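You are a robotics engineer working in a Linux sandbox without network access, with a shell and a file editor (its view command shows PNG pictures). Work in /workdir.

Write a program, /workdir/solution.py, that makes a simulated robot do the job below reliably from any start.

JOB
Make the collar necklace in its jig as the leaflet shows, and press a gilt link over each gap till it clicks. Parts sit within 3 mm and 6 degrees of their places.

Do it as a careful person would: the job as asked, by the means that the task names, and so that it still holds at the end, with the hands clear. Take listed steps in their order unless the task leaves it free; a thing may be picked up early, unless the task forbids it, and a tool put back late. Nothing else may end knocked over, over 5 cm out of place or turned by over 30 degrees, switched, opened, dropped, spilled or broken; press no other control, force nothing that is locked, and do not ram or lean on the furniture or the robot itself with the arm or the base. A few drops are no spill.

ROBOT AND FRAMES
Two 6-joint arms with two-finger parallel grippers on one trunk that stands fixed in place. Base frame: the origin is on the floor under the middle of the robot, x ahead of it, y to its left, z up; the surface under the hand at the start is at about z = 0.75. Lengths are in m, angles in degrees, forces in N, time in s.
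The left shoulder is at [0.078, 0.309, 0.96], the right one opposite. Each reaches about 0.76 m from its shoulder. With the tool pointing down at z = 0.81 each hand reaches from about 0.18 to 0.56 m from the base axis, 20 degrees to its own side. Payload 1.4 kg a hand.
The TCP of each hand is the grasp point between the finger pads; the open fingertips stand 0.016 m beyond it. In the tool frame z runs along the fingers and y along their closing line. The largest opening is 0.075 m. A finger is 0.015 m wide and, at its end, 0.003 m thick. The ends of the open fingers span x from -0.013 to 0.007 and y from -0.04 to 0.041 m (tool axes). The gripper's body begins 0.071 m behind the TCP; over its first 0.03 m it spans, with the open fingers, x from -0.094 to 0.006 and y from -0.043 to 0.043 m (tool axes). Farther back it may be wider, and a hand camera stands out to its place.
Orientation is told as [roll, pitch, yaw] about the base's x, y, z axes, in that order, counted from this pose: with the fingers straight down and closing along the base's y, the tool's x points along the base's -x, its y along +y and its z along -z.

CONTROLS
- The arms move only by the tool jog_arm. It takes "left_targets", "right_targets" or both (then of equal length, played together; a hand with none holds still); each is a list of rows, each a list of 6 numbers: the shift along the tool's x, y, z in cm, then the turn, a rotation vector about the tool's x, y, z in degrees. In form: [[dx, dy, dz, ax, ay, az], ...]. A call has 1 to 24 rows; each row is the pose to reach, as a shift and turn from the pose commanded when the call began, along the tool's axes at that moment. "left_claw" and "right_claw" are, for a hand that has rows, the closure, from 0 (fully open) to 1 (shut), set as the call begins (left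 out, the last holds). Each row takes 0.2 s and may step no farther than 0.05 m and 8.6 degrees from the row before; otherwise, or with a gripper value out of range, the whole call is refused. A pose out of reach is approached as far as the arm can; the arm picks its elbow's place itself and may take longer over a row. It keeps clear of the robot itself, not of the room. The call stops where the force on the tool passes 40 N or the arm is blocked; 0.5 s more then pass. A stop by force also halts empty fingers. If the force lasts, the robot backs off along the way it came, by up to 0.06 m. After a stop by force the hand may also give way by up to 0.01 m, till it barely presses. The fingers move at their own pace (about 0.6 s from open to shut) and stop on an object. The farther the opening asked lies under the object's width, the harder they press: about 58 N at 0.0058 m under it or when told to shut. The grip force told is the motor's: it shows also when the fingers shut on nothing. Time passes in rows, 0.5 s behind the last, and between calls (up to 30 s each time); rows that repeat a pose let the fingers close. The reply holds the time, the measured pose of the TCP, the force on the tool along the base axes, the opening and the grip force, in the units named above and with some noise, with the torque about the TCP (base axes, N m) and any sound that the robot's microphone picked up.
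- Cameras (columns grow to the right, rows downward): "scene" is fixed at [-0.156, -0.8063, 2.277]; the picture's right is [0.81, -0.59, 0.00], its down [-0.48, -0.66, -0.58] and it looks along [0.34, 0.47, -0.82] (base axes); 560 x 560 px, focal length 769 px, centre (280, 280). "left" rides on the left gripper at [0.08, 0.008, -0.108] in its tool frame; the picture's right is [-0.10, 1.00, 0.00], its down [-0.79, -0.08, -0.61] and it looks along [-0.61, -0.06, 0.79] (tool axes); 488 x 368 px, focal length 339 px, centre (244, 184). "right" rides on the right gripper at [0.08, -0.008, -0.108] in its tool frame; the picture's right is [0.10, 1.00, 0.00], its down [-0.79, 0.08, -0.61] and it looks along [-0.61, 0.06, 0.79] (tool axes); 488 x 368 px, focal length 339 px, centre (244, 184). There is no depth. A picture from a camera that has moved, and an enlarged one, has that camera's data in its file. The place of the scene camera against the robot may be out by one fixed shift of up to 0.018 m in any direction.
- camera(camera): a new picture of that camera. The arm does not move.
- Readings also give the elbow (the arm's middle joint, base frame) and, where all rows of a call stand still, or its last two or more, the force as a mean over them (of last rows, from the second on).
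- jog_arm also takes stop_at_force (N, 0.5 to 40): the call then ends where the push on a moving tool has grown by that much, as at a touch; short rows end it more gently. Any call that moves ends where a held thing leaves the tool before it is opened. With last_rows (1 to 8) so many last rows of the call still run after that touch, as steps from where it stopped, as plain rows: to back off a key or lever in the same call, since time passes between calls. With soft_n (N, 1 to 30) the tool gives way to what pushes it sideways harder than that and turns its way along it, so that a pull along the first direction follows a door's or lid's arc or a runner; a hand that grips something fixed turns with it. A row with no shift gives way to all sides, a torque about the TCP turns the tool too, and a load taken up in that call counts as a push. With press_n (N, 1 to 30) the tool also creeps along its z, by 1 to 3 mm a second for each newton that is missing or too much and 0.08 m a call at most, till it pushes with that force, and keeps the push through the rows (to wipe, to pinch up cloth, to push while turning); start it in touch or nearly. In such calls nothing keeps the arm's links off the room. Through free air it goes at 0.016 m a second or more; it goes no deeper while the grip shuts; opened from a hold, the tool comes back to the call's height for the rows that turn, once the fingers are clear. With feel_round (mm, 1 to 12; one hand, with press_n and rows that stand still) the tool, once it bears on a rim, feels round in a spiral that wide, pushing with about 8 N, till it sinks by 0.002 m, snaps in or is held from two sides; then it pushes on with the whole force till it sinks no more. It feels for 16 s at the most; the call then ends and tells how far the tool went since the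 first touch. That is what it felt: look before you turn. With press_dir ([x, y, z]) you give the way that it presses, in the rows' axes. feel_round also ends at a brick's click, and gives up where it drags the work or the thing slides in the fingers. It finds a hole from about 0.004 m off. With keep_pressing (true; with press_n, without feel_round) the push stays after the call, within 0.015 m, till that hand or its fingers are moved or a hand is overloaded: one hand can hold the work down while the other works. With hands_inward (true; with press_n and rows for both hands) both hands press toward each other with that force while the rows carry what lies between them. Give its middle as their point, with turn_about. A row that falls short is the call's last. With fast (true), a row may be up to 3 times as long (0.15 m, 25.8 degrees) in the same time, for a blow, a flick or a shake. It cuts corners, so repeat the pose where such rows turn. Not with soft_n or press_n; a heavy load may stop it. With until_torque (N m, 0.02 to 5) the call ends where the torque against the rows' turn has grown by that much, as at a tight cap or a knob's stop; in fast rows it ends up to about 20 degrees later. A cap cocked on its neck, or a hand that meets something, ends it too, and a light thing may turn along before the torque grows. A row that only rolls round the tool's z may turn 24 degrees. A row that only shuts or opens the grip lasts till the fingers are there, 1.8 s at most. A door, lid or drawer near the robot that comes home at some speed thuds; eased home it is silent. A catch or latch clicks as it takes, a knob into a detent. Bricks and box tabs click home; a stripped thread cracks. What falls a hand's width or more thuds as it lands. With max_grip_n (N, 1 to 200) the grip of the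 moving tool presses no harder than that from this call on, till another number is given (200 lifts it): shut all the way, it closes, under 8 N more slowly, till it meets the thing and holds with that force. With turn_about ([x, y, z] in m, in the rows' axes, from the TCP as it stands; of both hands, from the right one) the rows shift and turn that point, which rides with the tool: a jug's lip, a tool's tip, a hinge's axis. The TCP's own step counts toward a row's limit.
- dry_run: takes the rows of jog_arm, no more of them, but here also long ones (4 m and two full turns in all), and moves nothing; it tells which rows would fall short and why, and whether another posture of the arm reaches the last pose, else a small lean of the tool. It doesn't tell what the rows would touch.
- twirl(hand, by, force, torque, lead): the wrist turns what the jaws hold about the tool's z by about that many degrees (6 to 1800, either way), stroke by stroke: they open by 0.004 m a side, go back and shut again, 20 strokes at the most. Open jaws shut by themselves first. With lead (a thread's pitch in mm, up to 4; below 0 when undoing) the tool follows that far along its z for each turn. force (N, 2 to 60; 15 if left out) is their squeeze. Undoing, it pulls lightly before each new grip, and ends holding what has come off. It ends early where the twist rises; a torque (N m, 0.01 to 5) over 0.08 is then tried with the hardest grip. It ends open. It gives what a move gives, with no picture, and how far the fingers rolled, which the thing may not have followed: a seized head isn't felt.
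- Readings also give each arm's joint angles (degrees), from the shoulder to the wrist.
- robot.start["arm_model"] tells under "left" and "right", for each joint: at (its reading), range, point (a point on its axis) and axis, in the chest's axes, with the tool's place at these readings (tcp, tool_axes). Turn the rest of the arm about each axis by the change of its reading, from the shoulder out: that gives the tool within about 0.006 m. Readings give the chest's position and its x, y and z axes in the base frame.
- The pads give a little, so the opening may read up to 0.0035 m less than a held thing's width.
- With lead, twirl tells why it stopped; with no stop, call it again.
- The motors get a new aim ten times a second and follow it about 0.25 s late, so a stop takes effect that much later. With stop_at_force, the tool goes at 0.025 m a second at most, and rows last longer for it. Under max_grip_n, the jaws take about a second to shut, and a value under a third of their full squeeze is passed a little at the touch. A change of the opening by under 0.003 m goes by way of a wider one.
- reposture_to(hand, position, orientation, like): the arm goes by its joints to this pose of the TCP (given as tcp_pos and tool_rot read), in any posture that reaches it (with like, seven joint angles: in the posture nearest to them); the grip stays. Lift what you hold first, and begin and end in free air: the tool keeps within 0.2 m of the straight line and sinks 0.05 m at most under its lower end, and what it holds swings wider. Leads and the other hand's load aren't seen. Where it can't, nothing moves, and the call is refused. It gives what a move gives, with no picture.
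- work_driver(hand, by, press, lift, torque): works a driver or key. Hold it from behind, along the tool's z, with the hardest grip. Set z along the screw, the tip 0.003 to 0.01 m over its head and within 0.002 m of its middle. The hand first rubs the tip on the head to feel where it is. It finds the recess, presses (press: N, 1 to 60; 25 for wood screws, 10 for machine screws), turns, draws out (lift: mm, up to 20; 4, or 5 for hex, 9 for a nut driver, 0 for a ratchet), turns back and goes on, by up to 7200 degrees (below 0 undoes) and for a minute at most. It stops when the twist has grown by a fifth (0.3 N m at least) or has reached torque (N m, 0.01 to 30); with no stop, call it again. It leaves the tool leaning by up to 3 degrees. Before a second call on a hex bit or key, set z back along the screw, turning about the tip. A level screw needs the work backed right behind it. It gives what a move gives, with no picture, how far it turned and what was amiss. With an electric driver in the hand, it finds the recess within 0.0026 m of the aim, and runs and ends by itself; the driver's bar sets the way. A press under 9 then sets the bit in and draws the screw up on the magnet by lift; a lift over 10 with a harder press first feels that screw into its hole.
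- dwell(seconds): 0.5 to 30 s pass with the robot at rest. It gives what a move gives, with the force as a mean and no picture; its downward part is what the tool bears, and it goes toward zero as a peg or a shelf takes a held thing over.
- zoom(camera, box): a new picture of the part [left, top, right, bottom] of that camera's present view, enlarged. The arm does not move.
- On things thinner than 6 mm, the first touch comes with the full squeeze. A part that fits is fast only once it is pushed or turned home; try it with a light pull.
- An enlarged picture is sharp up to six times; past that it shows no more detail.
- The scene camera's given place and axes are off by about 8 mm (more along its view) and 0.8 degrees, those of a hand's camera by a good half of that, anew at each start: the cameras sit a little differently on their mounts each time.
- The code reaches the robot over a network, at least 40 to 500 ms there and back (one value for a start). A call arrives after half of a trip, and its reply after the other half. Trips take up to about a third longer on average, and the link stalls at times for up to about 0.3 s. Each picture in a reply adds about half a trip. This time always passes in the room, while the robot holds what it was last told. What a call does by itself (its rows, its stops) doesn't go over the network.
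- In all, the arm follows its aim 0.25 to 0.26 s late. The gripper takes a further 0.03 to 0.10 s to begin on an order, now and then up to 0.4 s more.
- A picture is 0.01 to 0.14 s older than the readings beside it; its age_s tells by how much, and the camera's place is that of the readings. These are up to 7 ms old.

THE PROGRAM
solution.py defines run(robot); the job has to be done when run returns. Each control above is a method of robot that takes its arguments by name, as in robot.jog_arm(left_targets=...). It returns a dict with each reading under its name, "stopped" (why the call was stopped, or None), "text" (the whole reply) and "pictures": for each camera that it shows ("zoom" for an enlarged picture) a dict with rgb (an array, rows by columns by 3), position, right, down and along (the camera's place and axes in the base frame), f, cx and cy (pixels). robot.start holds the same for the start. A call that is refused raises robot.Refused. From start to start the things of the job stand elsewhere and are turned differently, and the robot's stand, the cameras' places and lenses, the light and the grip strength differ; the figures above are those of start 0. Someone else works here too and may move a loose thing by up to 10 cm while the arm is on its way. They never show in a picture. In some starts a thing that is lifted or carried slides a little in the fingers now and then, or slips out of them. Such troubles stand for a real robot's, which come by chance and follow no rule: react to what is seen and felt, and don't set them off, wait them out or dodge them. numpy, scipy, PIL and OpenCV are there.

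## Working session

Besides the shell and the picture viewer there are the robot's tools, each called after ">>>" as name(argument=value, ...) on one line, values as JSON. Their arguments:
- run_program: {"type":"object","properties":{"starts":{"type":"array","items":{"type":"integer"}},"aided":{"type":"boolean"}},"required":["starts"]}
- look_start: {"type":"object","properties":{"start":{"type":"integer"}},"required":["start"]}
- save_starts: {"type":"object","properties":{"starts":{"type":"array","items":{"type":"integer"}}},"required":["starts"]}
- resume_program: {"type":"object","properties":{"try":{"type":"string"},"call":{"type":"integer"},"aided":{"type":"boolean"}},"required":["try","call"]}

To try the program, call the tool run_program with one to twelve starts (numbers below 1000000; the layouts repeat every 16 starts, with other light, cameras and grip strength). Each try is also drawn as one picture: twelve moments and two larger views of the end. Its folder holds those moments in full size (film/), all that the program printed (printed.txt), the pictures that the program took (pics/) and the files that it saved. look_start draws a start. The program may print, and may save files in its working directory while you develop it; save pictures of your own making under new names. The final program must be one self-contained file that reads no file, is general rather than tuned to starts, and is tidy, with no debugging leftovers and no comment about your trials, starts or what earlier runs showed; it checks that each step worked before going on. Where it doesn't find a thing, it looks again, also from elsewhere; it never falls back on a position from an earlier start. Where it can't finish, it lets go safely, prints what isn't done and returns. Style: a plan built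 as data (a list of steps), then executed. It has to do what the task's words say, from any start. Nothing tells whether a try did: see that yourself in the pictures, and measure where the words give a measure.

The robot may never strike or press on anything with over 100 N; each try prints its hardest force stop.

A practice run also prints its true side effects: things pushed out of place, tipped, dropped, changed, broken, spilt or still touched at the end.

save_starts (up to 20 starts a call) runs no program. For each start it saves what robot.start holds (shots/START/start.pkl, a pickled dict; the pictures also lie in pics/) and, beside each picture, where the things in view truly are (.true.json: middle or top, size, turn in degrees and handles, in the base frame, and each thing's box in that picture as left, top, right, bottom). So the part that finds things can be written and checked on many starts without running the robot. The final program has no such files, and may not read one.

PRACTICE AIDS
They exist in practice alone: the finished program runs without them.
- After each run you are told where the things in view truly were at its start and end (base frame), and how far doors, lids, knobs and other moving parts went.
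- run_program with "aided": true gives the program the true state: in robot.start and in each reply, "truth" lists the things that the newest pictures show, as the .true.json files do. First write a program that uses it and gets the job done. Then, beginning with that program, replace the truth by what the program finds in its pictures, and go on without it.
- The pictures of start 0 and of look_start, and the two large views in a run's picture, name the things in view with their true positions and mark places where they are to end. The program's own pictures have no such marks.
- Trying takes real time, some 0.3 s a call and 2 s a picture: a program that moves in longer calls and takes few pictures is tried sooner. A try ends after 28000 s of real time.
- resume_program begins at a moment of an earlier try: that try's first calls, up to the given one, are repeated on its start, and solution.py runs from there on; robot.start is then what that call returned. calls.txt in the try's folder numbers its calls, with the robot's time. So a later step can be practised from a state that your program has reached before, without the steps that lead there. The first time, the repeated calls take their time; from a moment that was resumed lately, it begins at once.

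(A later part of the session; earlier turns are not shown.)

>>> run_program(starts=[44,105,112,149,111,114,141,126], aided=true)

```text
start 44: the program ran to its end; ended at 1211 s after 650 calls; force stops 0; side effects: none; picture: runs/026_start44/film.png
truly, at the start (base frame, m): centre plaque middle [0.316, -0.18, 0.763], turned 98.0 degrees; painted plaque middle [0.288, 0.377, 0.763], turned 117.0 degrees; painted plaque middle [0.547, 0.247, 0.763], turned -96.0 degrees; painted plaque middle [0.339, 0.261, 0.763], turned -145.0 degrees; painted plaque middle [0.474, 0.383, 0.763], turned -60.0 degrees; painted plaque middle [0.432, 0.305, 0.763], turned -34.0 degrees; painted plaque middle [0.4, 0.415, 0.763], turned -89.0 degrees; painted plaque middle [0.292, 0.112, 0.763], turned 75.0 degrees; painted plaque middle [0.544, 0.377, 0.763], turned -95.0 degrees; gilt link middle [0.613, -0.235, 0.756], turned -130.0 degrees; gilt link middle [0.542, -0.136, 0.769], turned 62.0 degrees; gilt link middle [0.53, -0.304, 0.766], turned -27.0 degrees; gilt link middle [0.274, -0.066, 0.758], turned -84.0 degrees; gilt link middle [0.394, -0.197, 0.766], turned 62.0 degrees; gilt link middle [0.459, -0.353, 0.758], turned 124.0 degrees; gilt link middle [0.37, -0.104, 0.766], turned 176.0 degrees
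truly, at the end (base frame, m): centre plaque middle [0.372, 0.051, 0.775], turned 90.0 degrees; painted plaque middle [0.402, 0.101, 0.775], turned 49.0 degrees; painted plaque middle [0.449, 0.128, 0.775], turned 10.0 degrees; painted plaque middle [0.501, -0.018, 0.775], turned -151.0 degrees; painted plaque middle [0.536, 0.023, 0.775], turned -111.0 degrees; painted plaque middle [0.537, 0.077, 0.775], turned -71.0 degrees; painted plaque middle [0.502, 0.118, 0.775], turned -31.0 degrees; painted plaque middle [0.448, -0.027, 0.775], turned 170.0 degrees; painted plaque middle [0.401, 0.0, 0.775], turned 129.0 degrees; gilt link middle [0.424, -0.015, 0.783], turned -10.0 degrees; gilt link middle [0.476, 0.125, 0.783], turned 11.0 degrees; gilt link middle [0.52, 0.001, 0.783], turned 69.0 degrees; gilt link middle [0.538, 0.05, 0.783], turned -70.0 degrees; gilt link middle [0.521, 0.099, 0.783], turned 150.0 degrees; gilt link middle [0.391, 0.025, 0.783], turned -52.0 degrees; gilt link middle [0.391, 0.077, 0.783], turned -90.0 degrees
join link 80: the part has slid too far in the fingers
Done: nine plaques lie in their pockets and nine links have clicked.

start 105: the program ran to its end; ended at 1519 s after 728 calls; force stops 0; side effects: none; picture: runs/026_start105/film.png
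truly, at the start (base frame, m): centre plaque middle [0.21, -0.346, 0.763], turned -91.0 degrees; painted plaque middle [0.28, 0.331, 0.761], turned -90.0 degrees; painted plaque middle [0.447, 0.14, 0.763], turned 90.0 degrees; painted plaque middle [0.367, 0.328, 0.762], turned -102.0 degrees; painted plaque middle [0.214, 0.284, 0.763], turned -148.0 degrees; painted plaque middle [0.187, 0.153, 0.763], turned -111.0 degrees; painted plaque middle [0.384, 0.167, 0.763], turned -60.0 degrees; painted plaque middle [0.243, 0.14, 0.763], turned 90.0 degrees; painted plaque middle [0.48, 0.334, 0.76], turned 171.0 degrees; gilt link middle [0.41, -0.238, 0.766], turned 101.0 degrees; gilt link middle [0.464, -0.411, 0.766], turned -177.0 degrees; gilt link middle [0.518, -0.384, 0.758], turned -129.0 degrees; gilt link middle [0.313, -0.437, 0.758], turned 81.0 degrees; gilt link middle [0.275, -0.218, 0.766], turned -80.0 degrees; gilt link middle [0.283, -0.386, 0.766], turned -71.0 degrees; gilt link middle [0.212, -0.184, 0.766], turned -90.0 degrees
truly, at the end (base frame, m): centre plaque middle [0.27, -0.049, 0.775], turned 89.0 degrees; painted plaque middle [0.301, 0.002, 0.775], turned 49.0 degrees; painted plaque middle [0.348, 0.029, 0.775], turned 9.0 degrees; painted plaque middle [0.4, -0.118, 0.775], turned -150.0 degrees; painted plaque middle [0.435, -0.077, 0.775], turned -111.0 degrees; painted plaque middle [0.436, -0.023, 0.775], turned -71.0 degrees; painted plaque middle [0.401, 0.019, 0.775], turned -31.0 degrees; painted plaque middle [0.347, -0.127, 0.775], turned 170.0 degrees; painted plaque middle [0.3, -0.099, 0.775], turned 130.0 degrees; gilt link middle [0.42, -0.001, 0.783], turned 149.0 degrees; gilt link middle [0.324, 0.017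, 0.783], turned 50.0 degrees; gilt link middle [0.29, -0.023, 0.783], turned -91.0 degrees; gilt link middle [0.374, -0.125, 0.783], turned 30.0 degrees; gilt link middle [0.437, -0.05, 0.783], turned -71.0 degrees; gilt link middle [0.322, -0.115, 0.783], turned -11.0 degrees; gilt link middle [0.289, -0.074, 0.783], turned 129.0 degrees
Done: nine plaques lie in their pockets and nine links have clicked.

start 112: the program ran to its end; ended at 1632 s after 757 calls; force stops 0; side effects: none; picture: runs/026_start112/film.png
truly, at the start (base frame, m): centre plaque middle [0.335, -0.347, 0.763], turned -108.0 degrees; painted plaque middle [0.397, 0.357, 0.763], turned -82.0 degrees; painted plaque middle [0.566, 0.23, 0.763], turned -95.0 degrees; painted plaque middle [0.296, 0.336, 0.763], turned -46.0 degrees; painted plaque middle [0.471, 0.211, 0.763], turned -101.0 degrees; painted plaque middle [0.411, 0.19, 0.763], turned 90.0 degrees; painted plaque middle [0.498, 0.335, 0.763], turned 36.0 degrees; painted plaque middle [0.327, 0.197, 0.763], turned -94.0 degrees; painted plaque middle [0.59, 0.367, 0.763], turned 97.0 degrees; gilt link middle [0.571, -0.235, 0.767], turned -19.0 degrees; gilt link middle [0.627, -0.252, 0.758], turned -97.0 degrees; gilt link middle [0.626, -0.283, 0.758], turned -156.0 degrees; gilt link middle [0.461, -0.227, 0.766], turned -61.0 degrees; gilt link middle [0.305, -0.165, 0.766], turned -122.0 degrees; gilt link middle [0.48, -0.299, 0.768], turned -173.0 degrees; gilt link middle [0.335, -0.233, 0.766], turned 169.0 degrees
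truly, at the end (base frame, m): centre plaque middle [0.372, 0.002, 0.775], turned 90.0 degrees; painted plaque middle [0.402, 0.052, 0.775], turned 49.0 degrees; painted plaque middle [0.448, -0.076, 0.775], turned 170.0 degrees; painted plaque middle [0.501, -0.068, 0.775], turned -151.0 degrees; painted plaque middle [0.536, 0.027, 0.775], turned -70.0 degrees; painted plaque middle [0.536, -0.027, 0.775], turned -111.0 degrees; painted plaque middle [0.502, 0.069, 0.775], turned -31.0 degrees; painted plaque middle [0.449, 0.079, 0.775], turned 9.0 degrees; painted plaque middle [0.401, -0.049, 0.775], turned 129.0 degrees; gilt link middle [0.424, -0.064, 0.783], turned -10.0 degrees; gilt link middle [0.475, -0.074, 0.783], turned 30.0 degrees; gilt link middle [0.391, -0.024, 0.783], turned 130.0 degrees; gilt link middle [0.476, 0.075, 0.783], turned 10.0 degrees; gilt link middle [0.391, 0.028, 0.783], turned -88.0 degrees; gilt link middle [0.538, 0.0, 0.783], turned 110.0 degrees; gilt link middle [0.425, 0.067, 0.783], turned -130.0 degrees
join link -120: the fingers did not close on the part as meant
Done: nine plaques lie in their pockets and nine links have clicked.

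start 149: the program ran to its end; ended at 1610 s after 840 calls; force stops 0; side effects: none; picture: runs/026_start149/film.png
truly, at the start (base frame, m): centre plaque middle [0.37, -0.277, 0.763], turned -36.0 degrees; painted plaque middle [0.535, 0.335, 0.763], turned 63.0 degrees; painted plaque middle [0.601, 0.16, 0.763], turned 179.0 degrees; painted plaque middle [0.356, 0.319, 0.763], turned 11.0 degrees; painted plaque middle [0.433, 0.372, 0.763], turned 85.0 degrees; painted plaque middle [0.463, 0.223, 0.763], turned -109.0 degrees; painted plaque middle [0.561, 0.251, 0.763], turned 180.0 degrees; painted plaque middle [0.355, 0.241, 0.763], turned 52.0 degrees; painted plaque middle [0.624, 0.34, 0.763], turned 93.0 degrees; gilt link middle [0.597, -0.358, 0.766], turned 77.0 degrees; gilt link middle [0.671, -0.216, 0.764], turned 109.0 degrees; gilt link middle [0.674, -0.299, 0.758], turned 117.0 degrees; gilt link middle [0.35, -0.088, 0.766], turned 79.0 degrees; gilt link middle [0.487, -0.179, 0.768], turned -39.0 degrees; gilt link middle [0.537, -0.345, 0.764], turned -140.0 degrees; gilt link middle [0.398, -0.186, 0.766], turned -165.0 degrees
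truly, at the end (base frame, m): centre plaque middle [0.421, 0.001, 0.775], turned 89.0 degrees; painted plaque middle [0.452, 0.052, 0.775], turned 50.0 degrees; painted plaque middle [0.497, -0.077, 0.775], turned 170.0 degrees; painted plaque middle [0.552, 0.069, 0.775], turned -31.0 degrees; painted plaque middle [0.586, 0.027, 0.775], turned -71.0 degrees; painted plaque middle [0.585, -0.027, 0.775], turned -111.0 degrees; painted plaque middle [0.55, -0.068, 0.775], turned -151.0 degrees; painted plaque middle [0.499, 0.079, 0.775], turned 9.0 degrees; painted plaque middle [0.451, -0.05, 0.775], turned 129.0 degrees; gilt link middle [0.57, 0.049, 0.783], turned 150.0 degrees; gilt link middle [0.524, -0.074, 0.783], turned 29.0 degrees; gilt link middle [0.473, -0.065, 0.783], turned -10.0 degrees; gilt link middle [0.441, 0.027, 0.783], turned 89.0 degrees; gilt link middle [0.569, -0.048, 0.783], turned 69.0 degrees; gilt link middle [0.441, -0.025, 0.783], turned -50.0 degrees; gilt link middle [0.588, 0.0, 0.783], turned 110.0 degrees
lay yellow -20: the part does not sit in its place
Done: nine plaques lie in their pockets and nine links have clicked.

start 111: the program ran to its end; ended at 1693 s after 713 calls; force stops 0; side effects: none; picture: runs/026_start111/film.png
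truly, at the start (base frame, m): centre plaque middle [0.336, -0.299, 0.763], turned 56.0 degrees; painted plaque middle [0.374, 0.313, 0.763], turned 128.0 degrees; painted plaque middle [0.547, 0.14, 0.763], turned 90.0 degrees; painted plaque middle [0.476, 0.313, 0.763], turned -5.0 degrees; painted plaque middle [0.472, 0.241, 0.763], turned 97.0 degrees; painted plaque middle [0.411, 0.14, 0.763], turned 90.0 degrees; painted plaque middle [0.316, 0.23, 0.763], turned -82.0 degrees; painted plaque middle [0.29, 0.098, 0.763], turned 98.0 degrees; painted plaque middle [0.547, 0.24, 0.763], turned 90.0 degrees; gilt link middle [0.617, -0.388, 0.758], turned 140.0 degrees; gilt link middle [0.612, -0.278, 0.758], turned 169.0 degrees; gilt link middle [0.54, -0.457, 0.758], turned 78.0 degrees; gilt link middle [0.401, -0.271, 0.764], turned 44.0 degrees; gilt link middle [0.476, -0.388, 0.766], turned 169.0 degrees; gilt link middle [0.424, -0.402, 0.766], turned 157.0 degrees; gilt link middle [0.292, 0.025, 0.766], turned 90.0 degrees
truly, at the end (base frame, m): centre plaque middle [0.37, -0.049, 0.775], turned 89.0 degrees; painted plaque middle [0.401, 0.002, 0.775], turned 49.0 degrees; painted plaque middle [0.447, -0.127, 0.775], turned 169.0 degrees; painted plaque middle [0.502, 0.019, 0.775], turned -30.0 degrees; painted plaque middle [0.536, -0.023, 0.775], turned -71.0 degrees; painted plaque middle [0.5, -0.118, 0.775], turned -151.0 degrees; painted plaque middle [0.448, 0.029, 0.775], turned 9.0 degrees; painted plaque middle [0.4, -0.099, 0.775], turned 130.0 degrees; gilt link middle [0.475, 0.026, 0.783], turned -170.0 degrees; gilt link middle [0.52, -0.001, 0.783], turned 150.0 degrees; gilt link middle [0.423, -0.114, 0.783], turned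 -11.0 degrees; gilt link middle [0.474, -0.124, 0.783], turned 29.0 degrees; gilt link middle [0.39, -0.023, 0.783], turned 89.0 degrees; gilt link middle [0.389, -0.075, 0.783], turned 130.0 degrees; gilt link middle [0.537, -0.05, 0.783], turned -70.0 degrees; gilt link middle [0.424, 0.017, 0.783], turned -130.0 degrees
Done: nine plaques lie in their pockets and nine links have clicked.

start 114: the program ran to its end; ended at 1547 s after 796 calls; force stops 0; side effects: none; picture: runs/026_start114/film.png
truly, at the start (base frame, m): centre plaque middle [0.258, -0.36, 0.763], turned 1.0 degrees; painted plaque middle [0.238, 0.262, 0.763], turned -155.0 degrees; painted plaque middle [0.447, 0.09, 0.763], turned 90.0 degrees; painted plaque middle [0.281, 0.178, 0.763], turned 157.0 degrees; painted plaque middle [0.392, 0.177, 0.763], turned -138.0 degrees; painted plaque middle [0.311, 0.09, 0.763], turned 90.0 degrees; painted plaque middle [0.394, 0.279, 0.762], turned -35.0 degrees; painted plaque middle [0.487, 0.247, 0.763], turned -112.0 degrees; gilt link middle [0.515, -0.355, 0.758], turned -46.0 degrees; gilt link middle [0.46, -0.459, 0.766], turned -75.0 degrees; gilt link middle [0.412, -0.367, 0.766], turned -90.0 degrees; gilt link middle [0.313, -0.499, 0.758], turned 124.0 degrees; gilt link middle [0.392, -0.454, 0.766], turned -162.0 degrees; gilt link middle [0.241, -0.424, 0.766], turned 41.0 degrees; gilt link middle [0.272, -0.273, 0.766], turned 10.0 degrees; gilt link middle [0.352, -0.284, 0.766], turned -110.0 degrees
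truly, at the end (base frame, m): centre plaque middle [0.271, -0.099, 0.775], turned 90.0 degrees; painted plaque middle [0.302, -0.15, 0.775], turned 130.0 degrees; painted plaque middle [0.349, -0.022, 0.775], turned 10.0 degrees; painted plaque middle [0.402, -0.168, 0.775], turned -150.0 degrees; painted plaque middle [0.436, -0.127, 0.775], turned -110.0 degrees; painted plaque middle [0.436, -0.073, 0.775], turned -70.0 degrees; painted plaque middle [0.402, -0.031, 0.775], turned -30.0 degrees; painted plaque middle [0.348, -0.177, 0.775], turned 170.0 degrees; painted plaque middle [0.302, -0.049, 0.775], turned 49.0 degrees; gilt link middle [0.438, -0.1, 0.783], turned -71.0 degrees; gilt link middle [0.324, -0.034, 0.783], turned 50.0 degrees; gilt link middle [0.42, -0.149, 0.783], turned -110.0 degrees; gilt link middle [0.324, -0.165, 0.783], turned 170.0 degrees; gilt link middle [0.376, -0.024, 0.783], turned 10.0 degrees; gilt link middle [0.29, -0.074, 0.783], turned 89.0 degrees; gilt link middle [0.375, -0.175, 0.783], turned 30.0 degrees
lay green -100: something keeps the fingers from the part
lay yellow -20: the part is no longer where it was
Done: nine plaques lie in their pockets and nine links have clicked.

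start 141: the program ran to its end; ended at 1673 s after 760 calls; force stops 0; side effects: none; picture: runs/026_start141/film.png
truly, at the start (base frame, m): centre plaque middle [0.317, -0.254, 0.763], turned 147.0 degrees; painted plaque middle [0.355, 0.373, 0.763], turned 84.0 degrees; painted plaque middle [0.538, 0.254, 0.763], turned 86.0 degrees; painted plaque middle [0.307, 0.256, 0.763], turned 15.0 degrees; painted plaque middle [0.429, 0.39, 0.76], turned -164.0 degrees; painted plaque middle [0.411, 0.19, 0.763], turned 90.0 degrees; painted plaque middle [0.479, 0.29, 0.763], turned 90.0 degrees; painted plaque middle [0.384, 0.291, 0.763], turned -88.0 degrees; painted plaque middle [0.512, 0.38, 0.761], turned -141.0 degrees; gilt link middle [0.266, -0.083, 0.758], turned 37.0 degrees; gilt link middle [0.344, -0.329, 0.766], turned -11.0 degrees; gilt link middle [0.306, -0.168, 0.766], turned -126.0 degrees; gilt link middle [0.293, -0.012, 0.766], turned 146.0 degrees; gilt link middle [0.442, -0.19, 0.768], turned -170.0 degrees; black project board middle [0.441, 0.0, 0.758], turned -90.0 degrees; necklace jig middle [0.461, 0.0, 0.765], turned -90.0 degrees
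truly, at the end (base frame, m): centre plaque middle [0.372, 0.002, 0.775], turned 91.0 degrees; painted plaque middle [0.402, 0.052, 0.775], turned 50.0 degrees; painted plaque middle [0.448, -0.076, 0.775], turned 170.0 degrees; painted plaque middle [0.502, -0.067, 0.775], turned -151.0 degrees; painted plaque middle [0.536, -0.026, 0.775], turned -111.0 degrees; painted plaque middle [0.537, 0.027, 0.775], turned -70.0 degrees; painted plaque middle [0.502, 0.069, 0.775], turned -31.0 degrees; painted plaque middle [0.449, 0.079, 0.775], turned 9.0 degrees; painted plaque middle [0.402, -0.049, 0.775], turned 129.0 degrees; gilt link middle [0.391, -0.024, 0.783], turned -51.0 degrees; gilt link middle [0.52, -0.048, 0.783], turned 70.0 degrees; gilt link middle [0.476, 0.076, 0.783], turned 9.0 degrees; gilt link middle [0.424, -0.064, 0.783], turned -10.0 degrees; gilt link middle [0.391, 0.028, 0.783], turned -90.0 degrees; gilt link middle [0.539, 0.0, 0.783], turned 110.0 degrees; gilt link middle [0.521, 0.05, 0.783], turned -30.0 degrees
Done: nine plaques lie in their pockets and nine links have clicked.

start 126: the program ran to its end; ended at 1610 s after 830 calls; force stops 0; side effects: none; picture: runs/026_start126/film.png
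truly, at the start (base frame, m): centre plaque middle [0.421, -0.253, 0.763], turned 99.0 degrees; painted plaque middle [0.422, 0.128, 0.763], turned 129.0 degrees; painted plaque middle [0.597, 0.14, 0.763], turned 90.0 degrees; painted plaque middle [0.477, 0.339, 0.755], turned -2.0 degrees; painted plaque middle [0.524, 0.126, 0.763], turned 15.0 degrees; painted plaque middle [0.393, 0.247, 0.763], turned 88.0 degrees; painted plaque middle [0.331, 0.094, 0.762], turned 92.0 degrees; painted plaque middle [0.341, 0.292, 0.763], turned -89.0 degrees; painted plaque middle [0.628, 0.231, 0.763], turned -3.0 degrees; gilt link middle [0.687, -0.286, 0.758], turned -136.0 degrees; gilt link middle [0.608, -0.206, 0.768], turned -23.0 degrees; gilt link middle [0.638, -0.404, 0.766], turned 59.0 degrees; gilt link middle [0.541, -0.23, 0.768], turned -70.0 degrees; gilt link middle [0.451, -0.356, 0.766], turned 60.0 degrees; gilt link middle [0.318, -0.21, 0.758], turned -135.0 degrees; gilt link middle [0.566, -0.377, 0.766], turned -175.0 degrees
truly, at the end (base frame, m): centre plaque middle [0.422, -0.049, 0.775], turned 90.0 degrees; painted plaque middle [0.451, 0.001, 0.775], turned 50.0 degrees; painted plaque middle [0.498, -0.127, 0.775], turned 169.0 degrees; painted plaque middle [0.551, -0.118, 0.775], turned -150.0 degrees; painted plaque middle [0.586, -0.023, 0.775], turned -70.0 degrees; painted plaque middle [0.585, -0.077, 0.775], turned -110.0 degrees; painted plaque middle [0.552, 0.019, 0.775], turned -30.0 degrees; painted plaque middle [0.498, 0.028, 0.775], turned 10.0 degrees; painted plaque middle [0.451, -0.1, 0.775], turned 130.0 degrees; gilt link middle [0.44, -0.075, 0.783], turned 129.0 degrees; gilt link middle [0.525, 0.025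, 0.783], turned 10.0 degrees; gilt link middle [0.57, -0.001, 0.783], turned 149.0 degrees; gilt link middle [0.474, 0.016, 0.783], turned 50.0 degrees; gilt link middle [0.588, -0.05, 0.783], turned 109.0 degrees; gilt link middle [0.525, -0.124, 0.783], turned -149.0 degrees; gilt link middle [0.569, -0.099, 0.783], turned -111.0 degrees
Done: nine plaques lie in their pockets and nine links have clicked.
```

```bash
cd /workdir; ls; cp -r src src_026; cat build.sh; wc -l src/*.py
```

```text
__pycache__
build.sh
dev
pics
runs
shots
solution.py
src
src_020
start0
#!/bin/bash
# build.sh [experiment.py]  -> dev build ; build.sh final -> clean
cd /workdir
if [ "$1" = final ]; then cat src/[a-y]_*.py | grep -v '^ *note(' > solution.py
else { cat src/[a-y]_*.py; echo "main = globals().get('run')"; cat src/z_dev.py $@; } > solution.py; fi
python3 -m py_compile solution.py && wc -l solution.py
  288 src/a_geom.py
  337 src/b_vision.py
  160 src/c_room.py
  289 src/d_arm.py
  234 src/e_bench.py
  120 src/f_plan.py
  380 src/g_job.py
   66 src/z_dev.py
 1874 total
```

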